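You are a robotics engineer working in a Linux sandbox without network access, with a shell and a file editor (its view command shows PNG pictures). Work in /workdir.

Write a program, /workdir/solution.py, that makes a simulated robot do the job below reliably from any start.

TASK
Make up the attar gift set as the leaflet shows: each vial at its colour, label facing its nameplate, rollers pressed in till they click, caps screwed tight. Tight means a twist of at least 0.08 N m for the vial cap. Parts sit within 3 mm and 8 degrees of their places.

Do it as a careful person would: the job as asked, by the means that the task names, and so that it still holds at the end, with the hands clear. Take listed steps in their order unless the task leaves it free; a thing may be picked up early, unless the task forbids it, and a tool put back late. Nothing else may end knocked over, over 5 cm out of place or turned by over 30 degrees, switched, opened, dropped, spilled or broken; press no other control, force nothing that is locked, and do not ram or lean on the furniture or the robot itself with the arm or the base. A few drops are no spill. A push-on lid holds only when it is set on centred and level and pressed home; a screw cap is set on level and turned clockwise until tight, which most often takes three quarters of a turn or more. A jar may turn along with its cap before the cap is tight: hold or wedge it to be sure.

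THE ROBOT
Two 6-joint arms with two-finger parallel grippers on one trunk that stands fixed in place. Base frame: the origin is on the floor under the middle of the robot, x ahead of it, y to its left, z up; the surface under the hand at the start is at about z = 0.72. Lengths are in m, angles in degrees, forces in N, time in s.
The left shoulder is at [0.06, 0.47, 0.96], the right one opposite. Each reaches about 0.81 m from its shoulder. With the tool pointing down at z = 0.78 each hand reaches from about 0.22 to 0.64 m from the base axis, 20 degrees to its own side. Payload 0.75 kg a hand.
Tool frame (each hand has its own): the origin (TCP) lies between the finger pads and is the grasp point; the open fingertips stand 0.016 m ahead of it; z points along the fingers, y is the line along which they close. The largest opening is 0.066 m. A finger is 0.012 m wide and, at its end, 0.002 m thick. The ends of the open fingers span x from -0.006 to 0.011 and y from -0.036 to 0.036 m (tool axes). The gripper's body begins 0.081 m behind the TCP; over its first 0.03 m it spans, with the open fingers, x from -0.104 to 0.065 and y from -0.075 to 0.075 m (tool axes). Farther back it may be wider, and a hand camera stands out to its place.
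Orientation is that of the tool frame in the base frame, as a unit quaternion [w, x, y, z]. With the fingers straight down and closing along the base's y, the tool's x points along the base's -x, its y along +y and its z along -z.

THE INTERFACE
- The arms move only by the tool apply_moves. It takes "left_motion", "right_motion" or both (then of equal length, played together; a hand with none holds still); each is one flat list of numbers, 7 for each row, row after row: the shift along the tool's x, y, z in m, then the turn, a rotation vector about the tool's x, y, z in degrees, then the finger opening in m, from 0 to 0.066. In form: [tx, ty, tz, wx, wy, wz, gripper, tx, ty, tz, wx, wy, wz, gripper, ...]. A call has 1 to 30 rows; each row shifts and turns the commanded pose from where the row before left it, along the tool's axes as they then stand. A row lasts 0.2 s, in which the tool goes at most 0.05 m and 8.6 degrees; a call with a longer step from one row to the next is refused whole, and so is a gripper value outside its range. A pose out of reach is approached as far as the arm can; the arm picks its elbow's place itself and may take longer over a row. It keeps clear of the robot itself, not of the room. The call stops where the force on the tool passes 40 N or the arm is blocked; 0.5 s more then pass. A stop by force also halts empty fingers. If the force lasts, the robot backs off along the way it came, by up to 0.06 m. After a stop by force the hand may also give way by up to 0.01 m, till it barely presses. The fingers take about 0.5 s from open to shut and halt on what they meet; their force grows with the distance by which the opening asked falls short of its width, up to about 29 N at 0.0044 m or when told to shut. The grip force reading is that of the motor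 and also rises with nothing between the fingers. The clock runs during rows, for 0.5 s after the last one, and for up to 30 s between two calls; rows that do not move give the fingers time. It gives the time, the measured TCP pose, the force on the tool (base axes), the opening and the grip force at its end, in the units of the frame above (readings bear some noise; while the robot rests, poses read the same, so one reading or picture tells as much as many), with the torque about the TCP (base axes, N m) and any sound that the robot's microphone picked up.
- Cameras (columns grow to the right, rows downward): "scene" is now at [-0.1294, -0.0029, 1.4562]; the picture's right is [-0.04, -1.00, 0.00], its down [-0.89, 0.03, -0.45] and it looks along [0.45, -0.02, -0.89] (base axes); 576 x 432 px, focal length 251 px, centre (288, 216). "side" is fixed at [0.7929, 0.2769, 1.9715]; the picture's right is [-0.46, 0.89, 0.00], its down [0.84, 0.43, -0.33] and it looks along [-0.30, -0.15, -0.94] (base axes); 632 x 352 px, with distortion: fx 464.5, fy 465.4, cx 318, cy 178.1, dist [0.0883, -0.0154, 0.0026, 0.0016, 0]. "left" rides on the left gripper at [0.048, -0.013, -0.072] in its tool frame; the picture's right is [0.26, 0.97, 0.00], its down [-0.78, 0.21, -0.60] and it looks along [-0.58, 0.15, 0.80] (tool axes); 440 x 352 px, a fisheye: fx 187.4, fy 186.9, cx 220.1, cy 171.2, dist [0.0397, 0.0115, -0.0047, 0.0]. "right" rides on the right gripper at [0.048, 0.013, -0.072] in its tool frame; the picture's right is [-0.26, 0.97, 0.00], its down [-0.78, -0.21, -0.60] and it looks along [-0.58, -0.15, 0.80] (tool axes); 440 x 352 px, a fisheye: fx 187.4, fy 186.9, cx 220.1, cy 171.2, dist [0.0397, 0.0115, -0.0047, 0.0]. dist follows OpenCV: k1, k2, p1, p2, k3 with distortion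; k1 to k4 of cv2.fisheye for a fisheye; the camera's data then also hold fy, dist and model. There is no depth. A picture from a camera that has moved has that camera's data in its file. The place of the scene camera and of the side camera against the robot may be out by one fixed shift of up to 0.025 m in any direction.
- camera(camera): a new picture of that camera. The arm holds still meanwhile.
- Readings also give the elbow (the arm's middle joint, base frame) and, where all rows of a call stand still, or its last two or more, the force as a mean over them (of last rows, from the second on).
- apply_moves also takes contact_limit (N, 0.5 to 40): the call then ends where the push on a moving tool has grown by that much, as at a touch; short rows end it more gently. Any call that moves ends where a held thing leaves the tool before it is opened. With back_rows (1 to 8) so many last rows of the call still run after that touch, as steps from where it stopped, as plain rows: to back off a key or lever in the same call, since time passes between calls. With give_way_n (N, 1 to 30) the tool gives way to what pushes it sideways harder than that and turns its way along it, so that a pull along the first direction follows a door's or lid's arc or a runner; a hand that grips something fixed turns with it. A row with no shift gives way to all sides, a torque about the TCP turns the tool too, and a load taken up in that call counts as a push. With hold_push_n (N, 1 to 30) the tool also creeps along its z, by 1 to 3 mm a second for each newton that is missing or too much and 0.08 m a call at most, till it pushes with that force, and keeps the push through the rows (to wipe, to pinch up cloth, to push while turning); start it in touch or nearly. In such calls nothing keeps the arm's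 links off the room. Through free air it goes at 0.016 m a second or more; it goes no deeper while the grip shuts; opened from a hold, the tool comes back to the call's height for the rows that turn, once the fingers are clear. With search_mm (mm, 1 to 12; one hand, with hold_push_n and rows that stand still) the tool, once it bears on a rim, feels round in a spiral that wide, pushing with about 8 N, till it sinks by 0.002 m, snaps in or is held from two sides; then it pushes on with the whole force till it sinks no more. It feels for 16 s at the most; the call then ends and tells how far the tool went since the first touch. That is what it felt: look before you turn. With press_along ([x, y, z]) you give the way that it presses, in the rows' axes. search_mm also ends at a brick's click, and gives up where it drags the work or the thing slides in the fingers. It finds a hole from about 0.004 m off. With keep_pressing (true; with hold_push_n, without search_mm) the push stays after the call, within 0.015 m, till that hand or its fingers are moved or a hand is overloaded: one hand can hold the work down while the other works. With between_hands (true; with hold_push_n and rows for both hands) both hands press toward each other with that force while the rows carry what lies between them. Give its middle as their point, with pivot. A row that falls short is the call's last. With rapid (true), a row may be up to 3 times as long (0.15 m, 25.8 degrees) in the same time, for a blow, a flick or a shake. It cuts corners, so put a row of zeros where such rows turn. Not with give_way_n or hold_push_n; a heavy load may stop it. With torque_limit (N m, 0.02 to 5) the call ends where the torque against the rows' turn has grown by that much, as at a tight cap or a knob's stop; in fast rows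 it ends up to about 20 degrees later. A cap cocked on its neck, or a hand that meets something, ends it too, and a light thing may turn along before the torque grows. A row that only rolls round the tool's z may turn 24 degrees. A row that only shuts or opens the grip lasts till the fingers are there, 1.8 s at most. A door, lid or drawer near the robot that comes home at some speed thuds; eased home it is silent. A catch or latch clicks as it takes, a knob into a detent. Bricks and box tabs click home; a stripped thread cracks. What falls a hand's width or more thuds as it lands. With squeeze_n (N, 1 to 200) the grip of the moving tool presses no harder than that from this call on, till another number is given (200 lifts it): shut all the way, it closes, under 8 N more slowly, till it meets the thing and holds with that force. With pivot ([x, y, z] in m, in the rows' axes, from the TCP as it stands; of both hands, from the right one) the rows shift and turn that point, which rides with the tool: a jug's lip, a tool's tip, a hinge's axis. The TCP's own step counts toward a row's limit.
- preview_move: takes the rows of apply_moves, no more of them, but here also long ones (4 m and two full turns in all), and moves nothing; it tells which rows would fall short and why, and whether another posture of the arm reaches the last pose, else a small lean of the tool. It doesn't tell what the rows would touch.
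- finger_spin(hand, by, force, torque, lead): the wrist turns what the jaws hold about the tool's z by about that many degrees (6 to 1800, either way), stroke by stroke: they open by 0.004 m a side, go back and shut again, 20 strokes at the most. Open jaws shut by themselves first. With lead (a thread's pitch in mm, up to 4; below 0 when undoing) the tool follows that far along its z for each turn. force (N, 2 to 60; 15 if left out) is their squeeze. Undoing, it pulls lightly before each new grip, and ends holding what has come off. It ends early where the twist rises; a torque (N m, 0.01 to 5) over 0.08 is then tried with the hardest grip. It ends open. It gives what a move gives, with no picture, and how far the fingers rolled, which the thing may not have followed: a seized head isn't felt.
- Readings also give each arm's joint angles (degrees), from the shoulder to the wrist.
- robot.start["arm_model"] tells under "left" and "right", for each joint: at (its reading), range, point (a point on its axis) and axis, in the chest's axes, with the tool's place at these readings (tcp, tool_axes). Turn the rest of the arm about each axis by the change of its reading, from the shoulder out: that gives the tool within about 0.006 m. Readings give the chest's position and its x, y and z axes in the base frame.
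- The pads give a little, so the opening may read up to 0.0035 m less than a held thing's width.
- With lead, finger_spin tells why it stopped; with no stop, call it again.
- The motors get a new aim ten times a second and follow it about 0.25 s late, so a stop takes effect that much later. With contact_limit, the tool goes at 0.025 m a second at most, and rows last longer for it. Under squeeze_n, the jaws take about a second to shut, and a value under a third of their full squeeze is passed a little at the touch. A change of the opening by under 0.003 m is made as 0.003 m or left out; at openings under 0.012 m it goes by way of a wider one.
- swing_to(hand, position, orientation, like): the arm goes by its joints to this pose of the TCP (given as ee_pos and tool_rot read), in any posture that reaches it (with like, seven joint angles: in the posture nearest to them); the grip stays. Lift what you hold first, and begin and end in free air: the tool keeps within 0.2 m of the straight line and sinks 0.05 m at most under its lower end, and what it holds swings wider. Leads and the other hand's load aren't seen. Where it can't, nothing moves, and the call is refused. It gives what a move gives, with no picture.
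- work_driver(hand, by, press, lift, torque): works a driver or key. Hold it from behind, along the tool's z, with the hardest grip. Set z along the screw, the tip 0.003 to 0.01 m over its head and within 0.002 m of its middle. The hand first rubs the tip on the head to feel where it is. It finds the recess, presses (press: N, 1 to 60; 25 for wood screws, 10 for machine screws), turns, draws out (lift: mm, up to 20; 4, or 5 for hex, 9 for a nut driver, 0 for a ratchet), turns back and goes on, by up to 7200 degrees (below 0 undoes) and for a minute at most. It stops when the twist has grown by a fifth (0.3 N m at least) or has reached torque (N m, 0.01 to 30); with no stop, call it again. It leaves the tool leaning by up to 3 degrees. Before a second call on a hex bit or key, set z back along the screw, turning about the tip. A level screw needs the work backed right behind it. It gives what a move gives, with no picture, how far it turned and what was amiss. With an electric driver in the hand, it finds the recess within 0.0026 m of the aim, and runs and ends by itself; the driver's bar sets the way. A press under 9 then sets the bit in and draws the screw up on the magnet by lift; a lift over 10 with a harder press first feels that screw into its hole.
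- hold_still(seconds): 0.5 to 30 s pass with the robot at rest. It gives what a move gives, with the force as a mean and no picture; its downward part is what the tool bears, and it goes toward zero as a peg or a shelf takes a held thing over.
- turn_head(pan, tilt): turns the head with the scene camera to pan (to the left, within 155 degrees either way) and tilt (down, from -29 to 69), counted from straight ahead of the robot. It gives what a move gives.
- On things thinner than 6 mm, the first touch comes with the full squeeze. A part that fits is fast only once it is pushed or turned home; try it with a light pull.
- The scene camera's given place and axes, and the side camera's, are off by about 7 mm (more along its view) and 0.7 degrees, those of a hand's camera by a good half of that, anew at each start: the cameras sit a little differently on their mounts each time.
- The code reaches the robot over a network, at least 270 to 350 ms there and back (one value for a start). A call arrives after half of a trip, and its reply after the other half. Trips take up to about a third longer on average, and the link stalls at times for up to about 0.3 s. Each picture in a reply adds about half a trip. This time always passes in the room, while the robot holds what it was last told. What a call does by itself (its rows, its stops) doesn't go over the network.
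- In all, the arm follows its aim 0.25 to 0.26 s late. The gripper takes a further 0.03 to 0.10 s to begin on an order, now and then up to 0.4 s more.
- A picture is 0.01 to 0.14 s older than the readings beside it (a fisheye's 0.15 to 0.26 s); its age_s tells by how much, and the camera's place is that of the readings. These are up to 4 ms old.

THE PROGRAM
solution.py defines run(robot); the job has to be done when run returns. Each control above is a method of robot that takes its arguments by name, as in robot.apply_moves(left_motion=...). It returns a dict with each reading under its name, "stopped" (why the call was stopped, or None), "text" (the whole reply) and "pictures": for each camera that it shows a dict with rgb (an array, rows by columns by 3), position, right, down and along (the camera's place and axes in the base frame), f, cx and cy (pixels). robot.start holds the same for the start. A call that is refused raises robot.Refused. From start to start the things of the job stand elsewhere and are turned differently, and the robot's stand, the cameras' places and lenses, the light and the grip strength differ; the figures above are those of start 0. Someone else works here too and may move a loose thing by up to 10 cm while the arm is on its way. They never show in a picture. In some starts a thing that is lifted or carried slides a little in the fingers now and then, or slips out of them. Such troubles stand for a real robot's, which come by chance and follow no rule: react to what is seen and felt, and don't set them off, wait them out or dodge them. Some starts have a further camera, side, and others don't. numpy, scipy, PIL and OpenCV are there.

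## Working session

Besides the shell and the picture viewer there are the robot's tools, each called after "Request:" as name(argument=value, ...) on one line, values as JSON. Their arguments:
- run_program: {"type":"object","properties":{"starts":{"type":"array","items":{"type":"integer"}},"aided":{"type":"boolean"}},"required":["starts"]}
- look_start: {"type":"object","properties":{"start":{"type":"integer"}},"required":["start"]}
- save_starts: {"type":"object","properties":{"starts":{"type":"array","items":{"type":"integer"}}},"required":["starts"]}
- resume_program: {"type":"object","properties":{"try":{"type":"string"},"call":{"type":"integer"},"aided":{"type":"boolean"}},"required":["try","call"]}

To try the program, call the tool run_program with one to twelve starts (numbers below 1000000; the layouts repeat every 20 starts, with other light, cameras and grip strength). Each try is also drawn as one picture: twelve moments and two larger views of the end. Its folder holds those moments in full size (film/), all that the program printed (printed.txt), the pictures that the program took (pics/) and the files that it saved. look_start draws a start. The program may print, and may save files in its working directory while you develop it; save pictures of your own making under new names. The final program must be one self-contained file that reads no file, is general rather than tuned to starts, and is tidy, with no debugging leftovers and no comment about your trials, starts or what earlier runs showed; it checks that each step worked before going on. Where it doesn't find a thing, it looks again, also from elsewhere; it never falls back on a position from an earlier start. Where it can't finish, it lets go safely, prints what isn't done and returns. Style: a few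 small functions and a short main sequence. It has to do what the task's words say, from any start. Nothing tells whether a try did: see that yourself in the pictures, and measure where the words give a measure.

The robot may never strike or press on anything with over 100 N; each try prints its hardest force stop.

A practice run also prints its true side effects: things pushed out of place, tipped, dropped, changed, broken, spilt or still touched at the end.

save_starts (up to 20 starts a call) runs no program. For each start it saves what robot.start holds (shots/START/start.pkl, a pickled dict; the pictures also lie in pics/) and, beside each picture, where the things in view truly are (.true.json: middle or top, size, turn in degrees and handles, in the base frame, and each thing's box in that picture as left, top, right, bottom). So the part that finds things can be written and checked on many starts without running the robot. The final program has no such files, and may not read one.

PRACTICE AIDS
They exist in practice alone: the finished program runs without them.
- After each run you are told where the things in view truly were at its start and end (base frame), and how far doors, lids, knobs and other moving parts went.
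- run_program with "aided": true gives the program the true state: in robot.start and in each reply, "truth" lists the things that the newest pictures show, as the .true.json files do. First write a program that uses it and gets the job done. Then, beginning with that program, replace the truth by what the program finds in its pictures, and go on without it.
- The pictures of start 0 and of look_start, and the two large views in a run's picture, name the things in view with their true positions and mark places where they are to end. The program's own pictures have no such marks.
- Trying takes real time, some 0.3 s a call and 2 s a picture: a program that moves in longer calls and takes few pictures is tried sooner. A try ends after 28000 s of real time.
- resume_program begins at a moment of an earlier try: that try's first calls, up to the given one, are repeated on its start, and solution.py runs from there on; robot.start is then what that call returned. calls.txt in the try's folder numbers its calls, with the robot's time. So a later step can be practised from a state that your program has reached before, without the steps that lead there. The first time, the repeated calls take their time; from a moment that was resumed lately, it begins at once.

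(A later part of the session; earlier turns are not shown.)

```bash
cd /workdir && ls runs | tail -12 && wc -l src/*.py && cat src/f_bench.py
```

```text
060_start130
060_start134
066_start1001
066_start1006
066_start1010
066_start1015
066_start1022
066_start1062
066_start1066
066_start1073
066_start1085
066_start130
  138 src/a_geometry.py
  182 src/b_camera.py
  194 src/c_arm.py
  103 src/d_stand.py
  135 src/d_things.py
  148 src/e_moves.py
  294 src/f_bench.py
  218 src/g_plan.py
  193 src/h_hands.py
  305 src/i_steps.py
   37 src/z_main.py
 1947 total
# ---------------------------------------------------------------- what is where on the table
CELL = 0.002
MAP = np.moveaxis(np.mgrid[0.19:0.72:CELL, -0.46:0.52:CELL, TABLE + 0.01:1:1][..., 0], 0, -1)
RING = lathe((8, 0), (8, 10))[::6]
EMPTY, SEATED, ROLLER_SET, CLICKED, CAP_SET, TIGHT = range(6)


def level_maps(pictures, level):
    """The colours low and high above a level, as most pictures agree on them; black where none shows them."""
    layers = []
    for height, picture in itertools.product((0.01, 0.033), pictures):
        points = MAP + (level + height - MAP[0, 0, 2]) * UP
        sight, at = points - picture.eye, picture.pixels(points)
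        distance = np.linalg.norm(sight, axis=2)
        shown = (lookup(picture.free, at) > 0.99) & (distance < 0.45) & (sight[..., 2] < -0.53 * distance)
        layers.append(np.ma.array(lookup(picture.light, at), mask=np.dstack([~shown] * 3)))
    return [np.ma.median(np.ma.array(stack), 0).filled(0).astype(np.float32)
            for stack in (layers[:len(pictures)], layers[len(pictures):])]


def broad(mask, size):
    """The areas of a mask that are at least so many cells across, small holes aside."""
    closed = cv2.morphologyEx(mask.astype(np.uint8), cv2.MORPH_CLOSE, np.ones((3, 3)))
    return cv2.morphologyEx(closed, cv2.MORPH_OPEN, np.ones((size, size)))


def find_leaflet(colours):
    """The leaflet as an obstacle, from the line of its white foot."""
    far = (MAP[..., 0] > 0.58) & (MAP[..., 1] > -0.38)
    white = broad(colours[..., 0] > max(0.5 + 0.5 * np.percentile(colours[far, 0], 99), 1.27), 5) * far
    _, label, stats, _ = cv2.connectedComponentsWithStats(white)
    if len(stats) < 2 or stats[1:, cv2.CC_STAT_WIDTH].max() < 60:
        return leaflet_block(0.66)
    white = label == 1 + stats[1:, cv2.CC_STAT_WIDTH].argmax()
    columns = np.flatnonzero(white.any(0))
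    x, y = MAP[white.argmax(0)[columns], columns, :2].T
    slope, foot = theilslopes(x, y, method="joint")[:2]
    return leaflet_block(foot - 0.005, -np.arctan(slope), (y[-1] / MM - 460, y[0] / MM + 460))


def find_front(colours):
    """The x of the table's front edge."""
    rows = np.median(colours[:70, (MAP[0, :, 1] > -0.05) & (MAP[0, :, 1] < 0.35)], 1)
    return MAP[1 + np.argmax(np.diff(cv2.blur(rows[:, 2] / (rows[:, 0] + 0.1), (1, 3))[:, 0])), 0, 0]


def find_clutter(odd):
    """Broad flat things, such as the rack, as obstacles."""
    blocks = []
    for contour in cv2.findContours(broad(odd, 15), cv2.RETR_EXTERNAL, cv2.CHAIN_APPROX_SIMPLE)[0]:
        centre, size, angle = cv2.minAreaRect(contour[:, 0, ::-1].astype(np.float32))
        half = np.array(size) * CELL / MM / 2 - 1.5
        if half.max() > 35:
            T = level_pose(*(MAP[0, 0, :2] + np.array(centre) * CELL), angle * DEG, TABLE)
            blocks.append(block(T, (-half[0], half[0]), (-half[1], half[1]), (0, 13)))
    return blocks


def likeness(colours, kind):
    """How much each cell of a map looks like the middle of such a part, from 0 to 1."""
    red, green, blue = np.moveaxis(colours + 0.005, -1, 0)
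    if kind is ROLLER:
        around = cv2.morphologyEx(np.where(blue < 0.006, 1, blue), cv2.MORPH_OPEN, np.ones((13, 13)))
        return cv2.GaussianBlur(np.clip(blue - np.maximum(around, 0.75), 0, 0.6) / 0.6, (0, 0), 1.5)
    like = {"cap": (blue < 0.17 * red) & (blue < 0.3 * green) & (green > 0.25 * red) & (red > 0.35),
            "khus": green > 1.2 * red,
            "rose": (green < 0.42 * red) & (blue > 0.65 * green) & (red > 0.2),
            "jasmine": (blue < 0.45 * green) & (green > 0.45 * red) & (red > 0.3)}[kind.name].astype(np.float32)
    return 1.3 * (cv2.GaussianBlur(like, (0, 0), 3) - cv2.blur(like, (31, 31)))


def likely_spots(maps, kind, where):
    """The places where a low and a high map suggest such a part, each with its likeness, the likeliest first."""
    like = (likeness(maps[0], kind) + likeness(maps[kind in VIALS], kind)) / 2 * where
    peaks = (like > (0.2 if kind in VIALS else 0.3)) & (like >= cv2.dilate(like, np.ones((9, 9))))
    return sorted(zip(like[peaks], MAP[peaks]), key=lambda pair: -pair[0])


def best_pictures(pictures, spot, count):
    """The nearest pictures that show a spot from above."""
    shown = [p for p in pictures if p.sample(p.free, spot + RING).min() > 0.99 and unit(spot - p.eye)[2] < -0.5]
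    return sorted(shown, key=lambda p: np.linalg.norm(p.eye - spot))[:count]


def apart(a, b):
    return np.linalg.norm((a - b)[:2])


def credible(found):
    """The parts that a map's likeness and a fit bear out together, unless something else there is likelier."""
    def yields(like, part, other_like, other):
        if other.kind is ROLLER or apart(part.middle, other.middle) > 0.016:
            return False
        lead = other.score - part.score
        return part.kind is ROLLER or (lead > 0.12 if part.kind is CAP else lead + other_like - like > 0.4)

    found = [(like, part) for like, part in found if like + part.score > 0.9]
    return [replace(part, score=like + part.score) for like, part in found
            if not any(yields(like, part, *other) for other in found)]


def part_block(part):
    r, length = part.kind.radius / MM + 1, part.kind.length / MM
    return block(part.pose, (-r, r), (-r, r), (-1, length + 1), 0 if part.kind in VIALS else 4)


class Bench:
    """The arms, and where the stand, the loose parts and the obstacles were last seen."""

    def __init__(self, robot):
        self.arms = [Arm(robot, "left"), Arm(robot, "right")]
        self.stand, self.parts, self.room, self.front = None, [], list(UNEXPLORED), 0.2
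        self.stage, self.tries, self.turns = (dict.fromkeys(VIALS, first) for first in (EMPTY, 0, 0.0))
        self.sounds, self.approaches = {vial: [] for vial in VIALS}, {vial: [] for vial in VIALS}
        self.mistaken, self.snags, self.rounds = [], [], 0

    def use(self, arm):
        """Gets the other arm out of the way."""
        for other in self.arms:
            if other is not arm:
                park(other)
        return arm

    def nearest(self, point):
        return min(self.arms, key=lambda arm: np.linalg.norm(point - SHOULDER[arm.hand]))

    def loose(self, kind):
        parts = [part for part in self.parts if part.kind is kind]
        if not parts:
            raise Trouble(f"no loose {kind.name} is in sight")
        return max(parts, key=lambda part: part.score)

    def pocket(self, vial, height=0.0):
        return self.stand @ pose((POCKET_X[vial.name] * MM, 0, height))

    def blocks(self, *without):
        """The obstacles on the table, without the given parts or vials in the stand."""
        blocks = self.room + self.snags + [part_block(part) for part in self.parts if part not in without]
        for vial, stage in self.stage.items():
            if stage != EMPTY and vial not in without:
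                blocks += [block(self.pocket(vial), (-13, 13), (-13, 13), (0, 32)),
                           block(self.pocket(vial), (-12, 12), (-12, 12), (20, (45, 59, 72)[stage // 2]), 6)]
        return blocks + ([] if self in without else [block(self.stand, (-88, 88), (-36, 36), (-24, 0))])

    def hiding(self):
        """The seated vials as bodies that hide what is behind them."""
        return [apply(self.pocket(vial), box((-13, 13), (-13, 13), (0, (45, 58, 70)[stage // 2])))
                for vial, stage in self.stage.items() if stage != EMPTY]

    def off_stand(self, points):
        """How far points lie outside the stand's outline."""
        return clearance(points[..., None, :], [block(self.stand, (-88, 88), (-36, 36), (-999, 999))])

    def on_stand(self, part):
        """Whether a loose part lies on the stand or leans on it."""
        return self.off_stand(apply(part.pose, part.kind.hull)).min() < -0.002

    def maps(self, pictures, level, kind=None):
        """Maps of a level, without the stand where it is in the way or its plate looks like the kind that is sought."""
        bodies = self.hiding()
        if level < STAND_TOP:
            bodies.append(apply(self.stand, box((-89, 89), (-37, 37), (-8, 0))))
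        elif kind is not ROLLER:
            x = POCKET_X.get(kind.name, 0)
            bodies.append(apply(self.stand, box((x - 18, x + 18), (-34, -16), (0,))))
        return level_maps([picture.without(bodies) for picture in pictures], level)

    def fits(self, pictures, kind, spot):
        """Fits of a part in all the ways it may be near a spot: on the table, on the stand, against it or in it."""
        pictures, off = [picture.without(self.hiding()) for picture in pictures], self.off_stand(spot)
        parts = [part for level, possible in ((TABLE, off > -0.003), (STAND_TOP, off < 0.012)) if possible
                 for part in fit_anyhow(pictures, kind, spot, level)]
        if kind in VIALS and (off < 0.035 or best_first(parts)[0].score < 0.45):
            parts += fit_propped(pictures, kind, spot)
            parts += [fit_sunk(pictures, kind, T) for T in map(self.pocket, VIALS) if apart(T[:3, 3], spot) < 0.02]
        return best_first(parts)

    def needed(self, kind):
        """How many parts of a kind have to be loose still."""
        if kind in VIALS:
            return int(self.stage[kind] == EMPTY)
        return sum(stage < (ROLLER_SET if kind is ROLLER else CAP_SET) for stage in self.stage.values())

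    def note(self, found):
        """Takes note of parts, with doubt where there was a mistake before; surplus ones only where they do no harm."""
        def doubt(part):
            return 0.4 * sum(kind is part.kind and apart(spot, part.middle) < 0.012 for kind, spot in self.mistaken)

        parts, self.parts = self.parts + [replace(part, score=part.score - doubt(part)) for part in credible(found)], []
        for part in best_first(parts):
            gaps = [apart(other.middle, part.middle) for other in self.parts if other.kind is part.kind]
            harmless = part.kind not in VIALS and not self.on_stand(part)
            if min(gaps, default=1) > 0.01 and (harmless or len(gaps) < self.needed(part.kind)):
                self.parts.append(part)

    def survey(self):
        """Looks the table over; where parts are missing, once more, and then at the stand's top."""
        pictures = []
        for _ in range(2):
            pictures += self.table_pictures()
            self.read_table(pictures)
            sure = [part.kind for part in self.parts if part.score > 1.25 and self.off_stand(part.middle) > 0.03]
            missing = [kind for kind in KINDS if sure.count(kind) < self.needed(kind)]
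            if not missing:
                return
        self.search_stand_top(missing)

    def table_pictures(self):
        """Pictures of the whole table by both hand cameras, from other places each time."""
        pictures, shift = [], rot_z(2.4 * self.rounds) @ [0.025 * bool(self.rounds), 0, 0]
        self.rounds += 1
        for arm in self.arms:
            self.use(arm)
            for x, y in ((0.32, 0.36), (0.55, 0.36), (0.55, 0.2), (0.55, 0.04), (0.32, 0.04), (0.32, 0.2)):
                target = np.array([x, y if arm.hand == "left" else -0.85 * y, TABLE]) + shift
                pictures.append(look_at(arm, target, (0.25,), UNEXPLORED, lambda sight: -3 * sight[2]))
        return pictures

    def read_table(self, pictures):
        def beside(blocks, margin):
            return clearance(MAP[..., None, :], blocks) > margin

        maps = self.maps(pictures, TABLE)
        self.front, self.room, self.parts = find_front(maps[0]), ROBOT + [find_leaflet(maps[0])], []
        table = (MAP[..., 0] > self.front) & beside(self.blocks(), 0.003) & beside(self.room[-1:], 0.018)
        self.room += find_clutter(table & ((maps[0].min(2) < 0.6 * maps[0].max(2)) | (maps[0].min(2) > 1.5)))
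        where, found = table & beside(self.room, 0.001) & (MAP[..., 1] > -0.41), []
        for kind in filter(self.needed, KINDS):
            for like, spot in likely_spots(maps, kind, where)[:6]:
                near = best_pictures(pictures, spot, 3)
                found += [(like, best_first(fit_anyhow(near, kind, spot, TABLE))[0])] if near else []
        self.note(found)

    def search_stand_top(self, kinds):
        """Looks from all sides for parts that have fallen onto the stand or against it."""
        middle, pictures, found = self.stand[:3, 3], [], []
        arm = self.use(self.nearest(middle))
        blocks = self.blocks() + [slab(0), block(self.stand, (-95, 95), (-45, 45), (0, 62))]
        for x, y in ((0, 0), (0, -1), (1, 0), (0, 1), (-1, 0)):
            wanted = unit(self.stand[:3, :3] @ (x, y, 1.5))
            pictures.append(look_at(arm, middle, (0.17, 0.2), blocks, lambda sight: -5 * sight @ wanted))
        for kind in kinds:
            where = self.off_stand(MAP) < (0.035 if kind in VIALS else 0.004)
            for like, spot in likely_spots(self.maps(pictures, STAND_TOP, kind), kind, where)[:3]:
                near = best_pictures(pictures, spot + (STAND_TOP - TABLE) * UP, 4) or pictures
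                found.append((like, self.fits(near, kind, spot)[0]))
        self.note(found)

    def refit(self, pictures, part):
        """Fits of a part where it was seen and where the pictures suggest it close by, the best first."""
        near = np.linalg.norm((MAP - part.middle)[..., :2], axis=2) < 0.022
        likely = likely_spots(self.maps(pictures, part.level, part.kind), part.kind, near)
        spots = [spot for _, spot in likely[:1] if apart(spot, part.middle) > 0.003] + [part.middle]
        return best_first(fit for spot in spots for fit in self.fits(pictures, part.kind, spot))

    def look_anew(self, arm, part, wanted, pictures):
        """A close picture of a part from about the wanted direction, but not from where the others were taken."""
        def dislike(sight):
            again = max([sight @ unit(p.eye - part.middle) for p in pictures], default=0)
            hidden = clearance(part.middle + np.outer((0.02, 0.035, 0.05, 0.07), sight), fixed) < 0.008
            return 8 * max(again - 0.85, 0) - 2 * min(sight @ wanted, 0.65 + 0.3 * wanted[2]) + 2 * hidden

        fixed = self.blocks(*self.parts)
        return look_at(arm, part.middle, (0.135, 0.165, 0.2), self.blocks() + [slab(0)], dislike)

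    def inspect(self, part):
        """Looks at a part from close by; returns whether its pose is sure, marked side and all."""
        arm, pictures, wanted, clear = self.use(self.nearest(part.middle)), [], UP, False
        arm.opening = OPEN
        for count in range(1, 7):
            pictures.append(self.look_anew(arm, part, wanted, pictures))
            if count < 2:
                continue
            best, *others = self.refit(pictures[-3:], part)
            if best.score < 0.4 and count > 2:
                break
            clear = best.score > max([0.45] + [other.score + 0.08 for other in others if not alike(best, other)])
            marks = [sum(mark_seen(p, part.kind, best.pose @ twin) for p in pictures) for twin in part.kind.twins]
            order = np.argsort(marks)[::-1]
            part.pose, part.level, wanted = best.pose @ part.kind.twins[order[0]], best.level, UP
            known = len(order) == 1 or marks[order[0]] - marks[order[1]] > 0.8
            sights = unit(np.array([p.eye - part.middle for p in pictures]))
            if not known:
                sides = [(best.pose @ part.kind.twins[k])[:3, :3] @ part.kind.mark_side for k in order[:2]]
                wanted = min(sides, key=lambda side: max(sights @ side) - side[2])
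            elif part.kind is ROLLER and max(abs(sights @ best.pose[:3, 1])) < 0.5 and count < 4:
                wanted = best.pose[:3, 1] * np.sign(best.pose[:3, 1] @ (SHOULDER[arm.hand] - part.middle))
            elif clear:
                break
        if best.score < 0.45:
            self.mistaken.append((part.kind, part.middle))
            raise Trouble(f"the {part.kind.name} is not where it was seen")
        self.parts = [other for other in self.parts if other is part or apart(other.middle, part.middle) > 0.014]
        return known and clear
```

```bash
cd /workdir && cat t82.py; cat dev.py; cat rep.sh ctx.sh build.sh dbuild.sh
```

```text
from dev import *
D=pickle.load(open('runs/055_start96/log.pkl','rb'))
for c in D['log']:
    if 752<=c[1]<=774:
        r=c[4]
        if 'left_ee_pos' not in r: print(c[1],c[2]); continue
        h='left' if c[1]<763 else 'right'
        T=forward(h,read_joints(r,h)+D['cal'][h][0])
        print(c[1],c[2],h,apply(T,(0,0,.016))*1e3,r[h+'_opening'],r[h+'_contact_force'],[ (t['centre'],t['tilt']) for t in (r.get('truth') or []) if ('cap' in t['name']) and abs(t['centre'][0]-.29)<.07 and t['centre'][1]<.07], [l for l in r['text'].split('\n') if 'heard' in l])
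ims=[label(cv2.resize(raw(q),None,fx=1.3,fy=1.3),str(q['n'])) for q in D['pics'] if q['n'] in (749,765,775,776)]
grid(ims,2)
import glob,pickle,sys,os
for _f in sorted(glob.glob('/workdir/src/[a-y]_*.py')): exec(compile(open(_f).read(),_f,'exec'))
from sheet import sheet
np.set_printoptions(precision=2,suppress=True,linewidth=200)
def given_pose(p):
    U,_,V=np.linalg.svd(np.column_stack([p['right'],p['down'],p['along']])); return pose(p['position'],U@V)
def show(pic,gain=0.55): return (np.clip(pic.light*gain,0,1)**(1/2.2)*255).astype(np.uint8)[:,:,::-1].copy()
def draw(im,uv,s,col=(0,0,255),off=(0,0)):
    for u in np.asarray(uv).reshape(-1,2): cv2.circle(im,(int(((u[0]-off[0]+.5)*s-.5)*16),int(((u[1]-off[1]+.5)*s-.5)*16)),14,col,-1,cv2.LINE_AA,4)
def zoom(pic,centre,half=50,s=4,pts=(),gain=0.55):
    c=np.round(centre).astype(int);off=c-half
    im=np.pad(show(pic,gain),((400,400),(400,400),(0,0)));o=np.clip(off+400,0,[im.shape[1]-2*half,im.shape[0]-2*half]);im=im[o[1]:o[1]+2*half,o[0]:o[0]+2*half]
    im=cv2.resize(im,None,fx=s,fy=s,interpolation=cv2.INTER_CUBIC)
    for k,uv in enumerate(pts): draw(im,uv,s,[(255,0,0),(0,0,255),(0,160,0),(255,0,255)][k%4],off)
    return im
def load(run):
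    D=pickle.load(open((glob.glob(f'/workdir/runs/{run}/log.pkl')+glob.glob(f'/workdir/runs/{run}*/log.pkl'))[0],'rb'))
    for p in D['pics']: p['pic']=Picture(p['shot'],p['pose'])
    return D
def raw(p): return p['shot']['rgb'][:,:,::-1].copy()
U6=np.repeat([1e3,57.296],3)
def plane(pic,T,u=(-20,20),v=(-5,65),s=8,gain=.5,grid=5):
    """picture laid on the x-z plane of T (mm), with a grid"""
    U,V=np.meshgrid(np.arange(u[0],u[1],1/s),np.arange(v[1],v[0],-1/s))
    im=lookup(show(pic,gain),pic.pixels(apply(T,np.dstack([U,0*U,V])*MM)),cv2.INTER_CUBIC).copy()
    for a in range(int(np.ceil(u[0]/grid))*grid,u[1],grid):
        for b in range(int(np.ceil(v[0]/grid))*grid,v[1],grid):
            cv2.circle(im,(int((a-u[0])*s),int((v[1]-b)*s)),1 if (a%10 or b%10) else 2,(255,0,0) if a and b else (0,0,255),-1)
    return im
def facing(T,eye):
    e=apply(inverse(T),eye);return T@pose((0,0,0),rot_z(heading(e)+np.pi/2))
def poly_dist(pic,corners,pts):
    """signed pixel distance of pts from a convex piece's outline"""
    ring=silhouette(corners,pic.eye)-pic.eye
    inward=unit(np.cross(ring,np.roll(ring,-1,0)))
    return -(unit(pic.rays(pts))@inward.T).min(1)*pic.focal[0]
def fit_shape(sets,make,p0,psig,sigma=(3,3,.05,.1,.1,5),reaches=(3,2,2,2),view_sigma=0.4):
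    """sets: list of (pictures,T). returns params, poses"""
    p=np.array(p0,float);Ts=[T for _,T in sets];nv=sum(len(s[0]) for s in sets);sh=np.zeros((nv,2))
    for reach in reaches:
        obs=[];M=make(p);v=0
        for k,(pics,_) in enumerate(sets):
            for pic in pics:
                eye=apply(inverse(Ts[k]),pic.eye)
                for m,piece in enumerate(M):
                    pts,al=outline(piece[0],eye);keep=np.ones(len(pts),bool)
                    for o in M:
                        if o is not piece and o[2] and piece[2]: keep&=~covered(pts,o[0],eye,.004)
                    if len(piece)>3: keep&=piece[3](pts,eye)
                    if keep.sum()<2: continue
                    e,n,f,_=find_edges(pic,apply(Ts[k],pts[keep]),al[keep]@Ts[k][:3,:3].T,np.tile(piece[1],(keep.sum(),1)),reach)
                    if f.any(): obs.append((k,v,pic,m,e[f]))
                v+=1
        sg=np.array(sigma)*np.repeat([MM,DEG],3)
        def res(x):
            M=make(x[:len(p)]);TT=[Ts[k]@from_vector(x[len(p)+6*k:][:6]*sg) for k in range(len(sets))];S=x[len(p)+6*len(sets):].reshape(-1,2)
            return np.concatenate([poly_dist(pic,apply(TT[k],M[m][0]),e+S[v]) for k,v,pic,m,e in obs]+[(x[:len(p)]-p0)/psig*.3,x[len(p):len(p)+6*len(sets)]*.3,S.ravel()/view_sigma*.3*3])
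        r=least_squares(res,np.r_[p,np.zeros(6*len(sets)),sh.ravel()],loss='soft_l1',f_scale=.3,max_nfev=12,diff_step=None,x_scale=1.0)
        p=r.x[:len(p)];Ts=[Ts[k]@from_vector(r.x[len(p)+6*k:][:6]*sg) for k in range(len(sets))];sh=r.x[len(p)+6*len(sets):].reshape(-1,2)
        print(p,'med',np.median(abs(r.fun)).round(3),len(r.fun))
    return p,Ts
def overlay(pic,M,T,half=40,s=5,gain=.5):
    pts,al,st=model_edges([m[:3] for m in M],apply(inverse(T),pic.eye))
    uv=pic.pixels(apply(T,pts));return zoom(pic,(uv.min(0)+uv.max(0))/2,half,s,[uv],gain)
def lying_at(c,yaw,length): 
    return pose(c,rot_z(yaw)@rot_y(np.pi/2))@pose((0,0,-length/2))
def recal(D):
    for p in D['pics']:
        o,m,e=D['cal'][p['hand']];p['pic'].pose=forward(p['hand'],p['readings']+o)@m@from_vector(e)
    return D
DS=(0,1,2,3,5,6,7,9,12,15,16,19)
def data(s):
    D=pickle.load(open(f'runs/009_start{s}/log.pkl','rb'));parts,fix,stand=pickle.load(open(f'runs/009_start{s}/parts.pkl','rb'))
    P=[p for p in D['pics'] if p['tag']]
    for p in P: p['pic']=Picture(p['shot'],p['pose'])
    return P,parts,fix,stand
def grid(ims,cols,name='v/a.png'):
    ims=list(ims)+[ims[0]*0]*(-len(ims)%cols);cv2.imwrite(name,np.vstack([np.hstack(ims[i:i+cols]) for i in range(0,len(ims),cols)]))
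def label(im,text): cv2.putText(im,text,(3,14),0,.45,(0,0,255),1,cv2.LINE_AA);return im
def true_of(p,name,near):
    c=[t for t in (p['truth'] or []) if {'roller':'plug','cap':'vial cap'}.get(name,name) in t['name']]
    return min(c,key=lambda t:np.linalg.norm(t['centre']-near)) if c else None
#!/bin/bash
for d in /workdir/runs/$1_start*; do echo "== $(basename $d) $(grep -a "^END" $d/out.txt | cut -c1-130) | $(grep -a 'tilt_in\|dip_in\|slip_over' $d/out.txt | awk '{printf "%s%s ", substr($2,1,3), ($3=="OK"?"+":$3=="TOUCH"?".":"-")}')| turns $(grep -a 'turned n' $d/out.txt | awk '{printf "%s ", $3}')"; grep -a "TROUBLE\|Error\|SWEEP\|INJECT" $d/out.txt | cut -c1-150; done
#!/bin/bash
# ctx.sh run pattern before after
grep -a -v "torque grew\|fit fit_stand" /workdir/runs/$1/out.txt | grep -a -m1 -B${3:-6} -A${4:-0} "$2" | sed 's/  */ /g' | cut -c1-175
#!/bin/bash
cd /workdir
mkdir -p cal; for f in runs/*/cal_*.pkl; do [ -e "$f" ] && cp -n "$f" "cal/${f##*/cal_}"; done
for f in runs/*/ck_*.pkl; do [ -e "$f" ] && cp -n "$f" cal/; done
python - "$@" <<'PY'
import glob,sys
parts=[open(f).read().strip('\n') for f in sorted(glob.glob('src/[a-y]_*.py'))]
parts+=[open(f).read().strip('\n') for f in sys.argv[1:]]
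open('solution.py','w').write('\n\n\n'.join(parts)+'\n')
PY
python -c "import solution"
#!/bin/bash
cd /workdir; ./build.sh src/z_main.py keep.py harness.py faults.py exp_real.py "$@"
```

```bash
cd /workdir && cat src/h_hands.py
```

```text
# ---------------------------------------------------------------- taking, carrying and setting down
PADS = np.array([0.0025, 0, 0.01])
SQUEEZE, LIGHT_SQUEEZE, INSIDE = 25, 3, 0.0028


def move(arm, T, stride=0.012, touching=False):
    if not arm.line(T, stride, touching):
        raise Trouble("the hand was stopped or lost what it held")


def come_above(bench, arm, T):
    above = shifted(T, HOVER)
    travel(bench.use(arm), above, bench.blocks() + [slab(0)])
    if np.hypot(*arm.miss(above)[:2]) > 0.004:
        move(arm, above)


def lower(arm, T):
    """Comes down to a pose where it may touch something, lining up just above it; returns whether the way was free."""
    above = shifted(T, 0.004 * UP)
    move(arm, above)
    arm.settle(above, PADS, level=0.8 * MM, height=0.8 * MM, tries=8)
    if arm.blocked(above):
        return False
    move(arm, T, touching=True)
    return True


def clasp(bench, arm, part, T, grasp):
    """Comes down to a grasp of a part whose pose is T, and grips; a grasp that fails is not tried again."""
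    snag = block(T @ grasp.pose, (2, 3), np.array([-0.5, 0.5]) * grasp.opening / MM, (15, 16))
    if not lower(arm, T @ grasp.pose):
        bench.snags.append(snag)
        raise Trouble(f"something is in the fingers' way beside the {part.kind.name}")
    arm.grip(0, SQUEEZE)
    if abs(arm.gap - grasp.width) > 0.004:
        bench.snags.append(snag)
        bench.mistaken.append((part.kind, part.middle))
        let_go(arm)
        raise Trouble(f"the fingers missed the {part.kind.name}")
    bench.snags.clear()


def take(bench, arm, part, T, grasp):
    """Takes a part whose pose is T from the hand's place above it, and lifts it."""
    clasp(bench, arm, part, T, grasp)
    along_pads = to_vector(inverse(arm.tool @ pose(PADS)) @ T @ grasp.pose @ pose(PADS)) * [1, 0, 1, 0, 1, 0]
    arm.part, arm.held = part, pose(PADS) @ from_vector(along_pads) @ inverse(grasp.pose @ pose(PADS))
    move(arm, shifted(arm.tool, 0.8 * HOVER))


def let_go(arm):
    """Eases the grip, so that a part can settle between the fingers, then opens and rises."""
    arm.grip(0, LIGHT_SQUEEZE)
    width = arm.gap
    for room in (0.004, 0.013):
        arm.grip(min(width + room, OPEN))
    arm.part = None
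    arm.line(shifted(arm.tool, HOVER))


def set_down(bench, arm, T, blocks):
    tool = T @ inverse(arm.held)
    travel(arm, shifted(tool, 0.8 * HOVER), blocks + [slab(0)])
    lower(arm, shifted(tool, -0.5 * MM * UP))
    let_go(arm)


def find_in_hand(arm, picture, pieces, rise, tilt):
    """Renews the pose of the upright held part from the hand's picture; it may be off by so many mm and degrees.

    Where its height is not well known, it may also have slid down in the fingers.
    """
    frame = pose(apply(arm.tool, PADS), rot_z(heading(arm.tool[:, 1]) - np.pi / 2))
    within = inverse(frame) @ arm.tool @ arm.held
    pieces = [(apply(within, corners), step, solid) for corners, step, solid in pieces]
    sigma = (1.5, 0.3, rise, 0.5, tilt, 0.7)
    fits = [fit_outline([picture], pieces, shifted(frame, -slide * MM * UP), sigma, (5, 3, 2, 2))
            for slide in ((0, 2, 4, 6, 8) if rise > 0.5 else (0,))]
    fit = max(fits, key=lambda fit: fit.score - 0.035 * abs(fit.pose[2, 3] - frame[2, 3]) / MM)
    if fit.score < 0.4:
        raise Trouble(f"the {arm.part.kind.name} has shifted in the fingers")
    arm.held = inverse(arm.tool) @ fit.pose @ within


def pick_up(bench, part, carry):
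    """Looks once more from above the part, and takes it. That slanted look is not trusted along the part's axis."""
    arm, grasp = carry.arm, carry.grasp
    arm.opening = grasp.opening
    come_above(bench, arm, carry.start @ grasp.pose)
    base = pose((*part.middle[:2], part.level))
    again = fit_resting([arm.look()], part.kind, inverse(base) @ part.pose, base, 4)
    if again.score < 0.25:
        raise Trouble(f"the {part.kind.name} has been moved")
    bench.parts.remove(part)
    lengthwise = pose((0, 0, (part.middle - again.middle) @ part.pose[:3, 2]))
    take(bench, arm, part, again.pose @ lengthwise @ inverse(part.pose) @ carry.start, grasp)


def sweep_free(bench, part):
    """Shifts a part that cannot be grasped where it lies, with the shut fingertips."""
    shift, arm, first, last = plan_sweep(bench, part)
    arm.opening = 0
    come_above(bench, arm, first)
    if lower(arm, first):
        move(arm, last, 0.005, touching=True)
        part.pose = shifted(part.pose, shift)
    move(arm, shifted(arm.tool, HOVER))


def fetch(bench, kind, vial, height):
    """Takes a loose part so that it can go to a height over the vial's pocket, setting it down on the way if need be.

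    Returns the arm and the part's pose at that goal, turned to suit the grasp.
    """
    part = bench.loose(kind)
    for _ in range(7):
        known = bench.inspect(part)
        carry = plan_carry(bench, part, vial, bench.pocket(vial, height), known)
        if carry is None:
            sweep_free(bench, part)
            continue
        pick_up(bench, part, carry)
        if carry.final:
            bench.approaches[vial].append(pointing(carry.end @ carry.grasp.pose))
            return carry.arm, carry.end
        set_down(bench, carry.arm, carry.end, bench.blocks())
        part.pose, part.level = carry.end, TABLE
        bench.parts.append(part)
    raise Trouble(f"the {kind.name} could not be grasped the right way")


def tilt_in(arm, rim, corner, inset):
    """Brings the held vial into its pocket corner first; returns whether it got in.

    rim is the vial's pose with its bottom level with the opening. The corner is dipped in at the inset,
    slid against the pocket's corner and led down along it; then the vial comes upright.
    """
    pivot, tip = apply(rim, corner), apply(arm.held, corner)
    out = unit(pivot - rim[:3, 3])
    tilted = turned(rim, pivot, np.cross(UP, out) * 12 * DEG) @ inverse(arm.held)

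    def depth():
        return pivot[2] - apply(arm.tool, tip)[2]

    def go(T, aside, down):
        there = apply(arm.tool, tip) + aside * out - down * UP
        move(arm, shifted(T, there - apply(T, tip)), 0.004, touching=True)

    start = shifted(tilted, 0.004 * UP - inset * out)
    move(arm, start)
    arm.settle(start, tip, level=0.6 * MM, tries=10)
    go(tilted, 0, 0.0045 - depth())
    for slide in (inset + 0.004, 0.007):
        go(tilted, slide, 0.001)
        go(tilted, 0, 0.011 - depth())
        if depth() > 0.0077:
            go(rim @ inverse(arm.held), 0, 0.0175 - depth())
            break
    return depth() > 0.012


def dip_in(arm, rim):
    """Lowers the held roller's stem straight into the neck; returns how deep it got.

    The way down is rehearsed above the rim until the arm repeats it without a miss.
    """
    def depth():
        return rim[2, 3] - apply(arm.tool, tip)[2]

    tip, T = arm.held[:3, 3], shifted(rim, 0.004 * UP) @ inverse(arm.held)
    out = unit((rim[:3, 3] - SHOULDER[arm.hand]) * [1, 1, 0])
    aside = 0.004 * (out + np.cross(UP, out))
    move(arm, shifted(T, 0.006 * UP))
    for _ in range(6):
        if not arm.glide(0.036 * UP + aside + arm.miss(T, tip)[:3], -aside - 0.01 * UP, -0.026 * UP):
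            raise Trouble("the hand was stopped or lost what it held")
        if np.hypot(*arm.miss(T, tip)[:2]) < 0.35 * MM and abs(arm.miss(T, tip)[2]) < 0.002:
            break
    arm.glide((depth() - 0.0055) * UP)
    if 0.001 < depth() < INSIDE:
        arm.glide(-0.004 * UP)
    return depth()


def slip_over(arm, rim):
    """Lowers the held cap over the roller, whose ball guides it; returns whether it got down."""
    for height in (0.0155, 0.009, 0.004, -0.001):
        T = shifted(rim, height * UP) @ inverse(arm.held)
        move(arm, T, 0.006, touching=height < 0.015)
        if height > 0.015:
            arm.settle(T, arm.held[:3, 3], level=0.5 * MM, tries=10)
    return (arm.tool @ arm.held)[2, 3] - rim[2, 3] < 0.004
```

```bash
cd /workdir && cat src/i_steps.py src/z_main.py
```

```text
# ---------------------------------------------------------------- the steps of the job
STROKE, TWIST, BEARING, PITCH = 150 * DEG, 0.1, 7, 0.002
ROLLER_LOOSE, ROLLER_HOME, CAP_LOOSE = NECK_TOP - 0.007, NECK_TOP - 0.008, NECK_TOP - 0.007
INSETS = (0.006, 0.004, 0.007)
AIMS = ((-0.9, 0), (-0.9, 0), (0.2, 0), (-2, 0), (1.2, 0), (-1.2, -1.3), (-1.2, 1.3), (2.3, 0), (0.6, -1.3), (0.6, 1.3),
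        (-3.1, 0))


def fit_stand(bench, arm, picture):
    """Renews the stand's pose from a near picture; it may have been pushed by a centimetre."""
    def fit_from(x, y):
        shift = bench.stand[:3, :3] @ (x * MM, y * MM, 0)
        return fit_outline([picture], pieces, shifted(bench.stand, shift), (4, 4, 0.5, 0.3, 0.3, 3), (5, 3, 2, 2),
                           hiding + [body + shift for body in bench.hiding()])

    pieces = STAND_FACE + [POCKETS[vial.name] for vial in VIALS if bench.stage[vial] == EMPTY]
    hiding = [apply(part.pose, part.kind.hull) for part in bench.parts if part.level > TABLE]
    hiding += [apply(arm.tool @ arm.held, 1.15 * arm.part.kind.hull), *arm.fingers] if arm.part else []
    for steps in ((0, -5, 5), (0, -5, 5, -10, 10, -15, 15)):
        fit = max((fit_from(x, y) for x in steps for y in steps),
                  key=lambda fit: fit.count * fit.score - 0.5 * apart(fit.pose[:, 3], bench.stand[:, 3]) / MM)
        if fit.score > 0.8:
            break
    if fit.score < 0.6 or fit.count < 8:
        raise Trouble("the stand is not where it was seen")
    bench.stand = level_pose(*fit.pose[:2, 3], heading(fit.pose[:, 0]), STAND_TOP)


def look_at_stand(bench, arm):
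    blocks = bench.blocks() + [slab(0)]
    picture = look_at(bench.use(arm), bench.stand[:3, 3], (0.17, 0.2, 0.24), blocks, lambda sight: -2 * sight[2])
    fit_stand(bench, arm, picture)


def place_stand(bench):
    """Brings the stand to where the hands reach straight down to its pockets; with vials in it, it is slid."""
    carry = None if any(map(bench.on_stand, bench.parts)) else plan_stand(bench)
    if carry is None:
        return
    arm, grasp = carry.arm, carry.grasp
    look_at_stand(bench, arm)
    arm.opening = min(grasp.opening, grasp.width + 0.013)
    come_above(bench, arm, bench.stand @ grasp.pose)
    fit_stand(bench, arm, arm.look())
    stand, bench.stand = Part(STAND_KIND, bench.stand), carry.end
    if any(bench.stage.values()):
        clasp(bench, arm, stand, stand.pose, grasp)
        move(arm, carry.end @ grasp.pose, 0.008, touching=True)
        let_go(arm)
    else:
        take(bench, arm, stand, stand.pose, grasp)
        set_down(bench, arm, carry.end, bench.blocks(bench))
    look_at_stand(bench, arm)


def is_seated(bench, part):
    """Whether a vial that was lost has dropped into its own pocket, the right way round."""
    def near(angle):
        gap = to_vector(inverse(bench.pocket(part.kind, VIAL_FOOT)) @ part.pose)
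        return np.linalg.norm(gap[:3]) < 0.004 and np.linalg.norm(gap[3:]) < angle

    return near(np.inf) and bench.inspect(part) and near(8 * DEG)


def seat_vial(bench, vial):
    if is_seated(bench, bench.loose(vial)):
        return bench.parts.remove(bench.loose(vial))
    arm, _ = fetch(bench, vial, vial, -0.003)
    for inset in INSETS:
        travel(arm, bench.pocket(vial, 0.024) @ inverse(arm.held), bench.blocks() + [slab(0)])
        picture = arm.look()
        find_in_hand(arm, picture, vial.pieces + [(ring + 0.06 * UP, step, False) for ring, step, _ in NECK], 1.5, 3)
        fit_stand(bench, arm, picture)
        corner = np.sign(apply(inverse(bench.pocket(vial)), SHOULDER[arm.hand])) * [0.012, 0.012, 0]
        if tilt_in(arm, bench.pocket(vial), corner, inset):
            return let_go(arm)
        move(arm, shifted(arm.tool, 0.025 * UP))
    raise Trouble(f"the {vial.name} vial does not go into its pocket")


def find_on_axis(picture, pieces, T, spread):
    """Finds an upright round thing at T's height, within some mm of T; returns its pose and the fit's score."""
    starts = [shifted(T, np.array([x, y, 0]) * spread * MM) for x in (0, -1, 1) for y in (0, -1, 1)]
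    sigma = (spread, spread, 0.2, 0.1, 0.1, 0.1)
    fits = [fit_outline([picture], pieces, start, sigma, (4, 3, 2, 2)) for start in starts]
    fit = max(fits, key=lambda fit: fit.score - 0.03 * np.linalg.norm((fit.pose - T)[:2, 3]) / MM)
    return shifted(T, (fit.pose - T)[:3, 3] * [1, 1, 0]), fit.score


def shows_gold(picture, points):
    colour = np.median(picture.sample(picture.light, points), 0)
    return colour.min() <= 0.39 * colour.max()


def aims(arm, goal):
    """The offsets for try after try: first toward the shoulder, for a part that meets the rim slides away from it."""
    outward = rot_z(heading(goal[:3, 3] - SHOULDER[arm.hand]))
    return [outward @ (out * MM, aside * MM, 0) for out, aside in AIMS]


def sight_neck(bench, arm, vial, goal, rise, offset):
    """Stops short of the neck with the held part, finds both in one picture and comes above the neck.

    Returns the part's pose on the rim, with the offset added. A white roller may be faint against a bright table.
    """
    kind, tool = arm.part.kind, shifted(goal, 0.028 * UP) @ inverse(arm.held)
    ahead, eye = pointing(tool), apply(tool, arm.mount[:3, 3]) - goal[:3, 3]
    brim = kind.radius * ahead + (0.024 + kind.length) * UP
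    hidden = (eye + (brim - eye) * eye[2] / (eye - brim)[2]) @ ahead
    travel(arm, shifted(tool, -max(3 * kind.radius + 0.024, hidden + 0.01) * ahead), bench.blocks() + [slab(0)])
    picture = arm.look()
    top, pieces, height = (ROLLER_TOP, NECK, NECK_TOP) if kind is ROLLER else (CAP_TOP, ROLLER_TOP, ROLLER_HOME)
    find_in_hand(arm, picture, top, rise, 1.2)
    fit_stand(bench, arm, picture)
    neck, score = find_on_axis(picture, pieces, bench.pocket(vial, height), 1.5)
    bare_roller = kind is CAP and not shows_gold(picture, apply(neck, lathe((3, 12))))
    if score < (0.2 if bare_roller else 0.5):
        raise Trouble(f"the {vial.name} vial's neck is not where it should be")
    rim = pose(np.r_[neck[:2, 3], STAND_TOP + NECK_TOP] + offset, goal[:3, :3])
    move(arm, shifted(rim, 0.022 * UP) @ inverse(arm.held))
    return rim


def set_roller(bench, vial):
    """Sets a roller loosely into the neck. It first touches the rim on purpose, to feel how high that is."""
    arm, goal = fetch(bench, ROLLER, vial, NECK_TOP - 0.004)
    on_rim = -0.005 * (goal @ inverse(arm.held))[:3, 1]
    for count, offset in enumerate([on_rim] + aims(arm, goal)):
        depth = dip_in(arm, sight_neck(bench, arm, vial, goal, 0.2 if count else 0.6, offset))
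        if count and depth > INSIDE:
            return let_go(arm)
        arm.held = inverse(arm.tool) @ shifted(arm.tool @ arm.held, (min(depth, 0.0005) if count else depth) * UP)
        move(arm, shifted(arm.tool, 0.025 * UP))
    raise Trouble(f"the roller does not find the {vial.name} vial's neck")


def set_cap(bench, vial):
    arm, goal = fetch(bench, CAP, vial, NECK_TOP - 0.004)
    for offset in aims(arm, goal)[:7]:
        if slip_over(arm, sight_neck(bench, arm, vial, goal, 1.5, offset)):
            return let_go(arm)
        move(arm, shifted(arm.tool, 0.025 * UP))
    raise Trouble(f"the cap does not go over the {vial.name} vial's roller")


def come_upright(bench, vial, height, opening, rolls):
    """Brings an arm straight above the vial, another way after repeated setbacks.

    Returns the arm and its pose with the fingertips so high over the rim.
    """
    above, options = leaning(bench.pocket(vial, NECK_TOP + height + 0.016)[:3, 3], 0, 0), []
    for arm, roll in itertools.product(bench.arms, rolls):
        q = solve_joints(arm.hand, above)
        if q is not None:
            T = forward(arm.hand, np.r_[q[:5], roll * DEG])
            options.append((strain(arm, T, opening, bench.blocks(vial)), arm, T))
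    options = sorted((option for option in options if option[0] < np.inf), key=lambda option: option[0])
    if not options:
        raise Trouble(f"the {vial.name} vial is out of reach")
    _, arm, T = options[(bench.tries[vial] - 1) // 2 % len(options)]
    arm.opening = opening
    come_above(bench, arm, T)
    return arm, T


def over(T, thing, x=0.0):
    """The tool pose T shifted on its level, so that an upright thing lies at that x of the tool."""
    return shifted(T, (thing[:3, 3] - apply(T, (x, 0, 0))) * [1, 1, 0])


def right_up(bench, vial):
    """Stands up what leans on the neck, by nearly closing the fingers round it from several sides."""
    for roll in (-45, 45, -45):
        arm, T = come_upright(bench, vial, 0.003, 0.05, [roll])
        lower(arm, over(T, bench.pocket(vial), PADS[0]))
        for opening in (0.024, 0.017, 0.05):
            arm.grip(opening, 5)
        move(arm, shifted(T, HOVER))


def press_roller(bench, vial):
    """Presses on the roller's ball with nearly shut fingertips until it clicks."""
    def clicked():
        return any("snap" in sound for sound in bench.sounds[vial])

    for rolls in ((0, -45, 45, -90, 90), (-90, 90), (45, -45)):
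        arm, T = come_upright(bench, vial, 0.0135, 0.004, rolls)
        picture = arm.look()
        fit_stand(bench, arm, picture)
        roller, score = find_on_axis(picture, ROLLER_TOP, bench.pocket(vial, ROLLER_LOOSE), 1.5)
        if score > 0.55 and not shows_gold(picture, apply(roller, lathe((1, 17), (2.5, 17)))):
            lower(arm, over(T, roller, PADS[0]))
            for _ in range(10):
                if clicked() or not arm.push(5) or arm.load > 35:
                    break
            arm.line(shifted(T, HOVER))
            if clicked():
                return
        elif score > 0.55:
            break
        right_up(bench, vial)
    bench.stage[vial] = SEATED
    raise Trouble(f"no roller clicks into the {vial.name} vial")


def turn_cap(bench, arm, vial, stroke):
    """One stroke, bearing down so that the stand does not turn along; returns how far the cap went."""
    arm.grip(0)
    if abs(arm.gap - 2 * CAP.radius) > 0.003:
        let_go(arm)
        bench.stage[vial] = CLICKED
        raise Trouble(f"no cap stands on the {vial.name} vial")
    move(arm, shifted(arm.tool, -0.002 * UP), touching=True)
    arm.push(BEARING)
    angle = arm.twist(stroke, TWIST if stroke > 0 else 3 * TWIST)
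    arm.relax()
    arm.grip(0.036)
    return angle


def screw_cap(bench, vial):
    """Screws the cap down until the twist stops two strokes in a row at the same place.

    A cap that binds within three quarters of a turn is cocked, and is turned back.
    """
    arm, T = come_upright(bench, vial, 0.004, 0.036, [-STROKE / 2 / DEG])
    stopped = bound = False
    for _ in range(12):
        picture, sunk = arm.look(), min(bench.turns[vial] * PITCH, 0.005)
        fit_stand(bench, arm, picture)
        cap, score = find_on_axis(picture, CAP_TOP, bench.pocket(vial, CAP_LOOSE - sunk), 1.5)
        T = over(T, cap if score > 0.55 else bench.pocket(vial), 0.7 * MM)
        move(arm, T)
        arm.settle(T, PADS, level=0.7 * MM, tries=6)
        if arm.miss(T)[2] < -0.008:
            raise Trouble(f"the fingers do not get round the {vial.name} vial's cap")
        angle = turn_cap(bench, arm, vial, -STROKE / 2 if bound else STROKE)
        bench.turns[vial] += angle / (2 * np.pi)
        stopped, bound = not bound and angle < STROKE - 4 * DEG, not bound and stopped and angle < 45 * DEG
        if bound and bench.turns[vial] > 0.75:
            return move(arm, shifted(arm.tool, HOVER))
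        move(arm, T)
    raise Trouble(f"the {vial.name} vial's cap does not get tight")


def put_away(bench, arm):
    """Puts what the hand holds on the nearest free place."""
    kind, T = arm.part.kind, arm.tool @ arm.held
    if kind is STAND_KIND:
        return set_down(bench, arm, level_pose(*T[:2, 3], heading(T[:, 0]), STAND_TOP), bench.room)
    ways, blocks = {(arm, Grasp(inverse(arm.held), arm.gap, arm.gap + 0.013, 0)): (0, None)}, bench.blocks()
    places = [place for spot in free_spots(bench, blocks) for place in resting_poses(kind, spot, True)]
    costs = [cheapest(ways, place, blocks, 100)[0] + 5 * apart(place[:, 3], T[:, 3]) - 5 * place[2, 2] * (kind in VIALS)
             for place in places]
    set_down(bench, arm, places[np.argmin(costs)], blocks)


def free_hands(bench):
    """Lifts the hands and puts what they still hold on the table."""
    for arm in bench.arms:
        if not arm.part and arm.opening < arm.gap - 0.002:
            arm.relax()
            let_go(arm)
        raised = shifted(arm.tool, 0.03 * UP)
        if raised[2, 3] < TABLE + 0.14 and reachable(arm.hand, raised) is not None:
            arm.line(raised)
        if arm.part and arm.gap > 0.006:
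            put_away(bench, arm)
        arm.part = None


def look_around(bench):
    for arm in bench.arms:
        arm.opening = OPEN
    bench.stand = find_stand(bench.use(bench.arms[0]))
    look_at_stand(bench, bench.arms[0])
    bench.survey()


def may_be_in_place(bench, vial):
    """Whether a roller or cap that gave trouble may be on the vial after all: it was lost there, or is not found."""
    lost_there = any(apart((arm.tool @ arm.held)[:, 3], bench.pocket(vial)[:, 3]) < 0.015
                     for arm in bench.arms if arm.part and arm.gap < 0.006)
    return bench.stage[vial] in (SEATED, CLICKED) and (lost_there or bench.tries[vial] % 3 == 0)


def next_step(bench):
    """Does what comes next: the vials first, then the rollers, then the caps.

    A vial that gave trouble waits its turn, unless it lies in the others' way. Pressing and screwing find out
    for themselves whether their part is there.
    """
    in_the_way = [part.kind for part in bench.parts if bench.on_stand(part)]
    vial = min(VIALS, key=lambda vial: ((bench.stage[vial] + 1) // 2, vial not in in_the_way, bench.tries[vial]))
    stage = bench.stage[vial]
    bench.tries[vial] += 1
    for arm in bench.arms:
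        arm.sounds = bench.sounds[vial]
    try:
        (seat_vial, set_roller, press_roller, set_cap, screw_cap)[stage](bench, vial)
    except Trouble:
        if bench.stage[vial] == stage and may_be_in_place(bench, vial):
            bench.stage[vial] += 1
        raise
    bench.stage[vial], bench.tries[vial], bench.approaches[vial] = stage + 1, 0, []
# ---------------------------------------------------------------- the main sequence
ATTEMPTS = 25
MISSING = ("is not in the stand", "has no roller", "has a loose roller", "has no cap", "has a loose cap")


def make_up_set(bench):
    """Works from whatever state the table is in to the finished set."""
    free_hands(bench)
    if bench.stand is None:
        bench.stand = calibrate(bench.arms)
    look_around(bench)
    place_stand(bench)
    while min(bench.stage.values()) < TIGHT:
        next_step(bench)


def withdraw(bench):
    free_hands(bench)
    for arm in bench.arms:
        park(arm)


def persist(robot, bench, task, attempts):
    for _ in range(attempts):
        try:
            return task(bench)
        except (Trouble, robot.Refused, ValueError, IndexError, cv2.error) as trouble:
            print(f"Setback: {trouble}.")


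def run(robot):
    bench = Bench(robot)
    persist(robot, bench, make_up_set, ATTEMPTS)
    persist(robot, bench, withdraw, 3)
    for vial, stage in bench.stage.items():
        name = f"{vial.name} vial"
        print(f"The {name} is finished." if stage == TIGHT else f"Not done: the {name} {MISSING[stage]}.")
```

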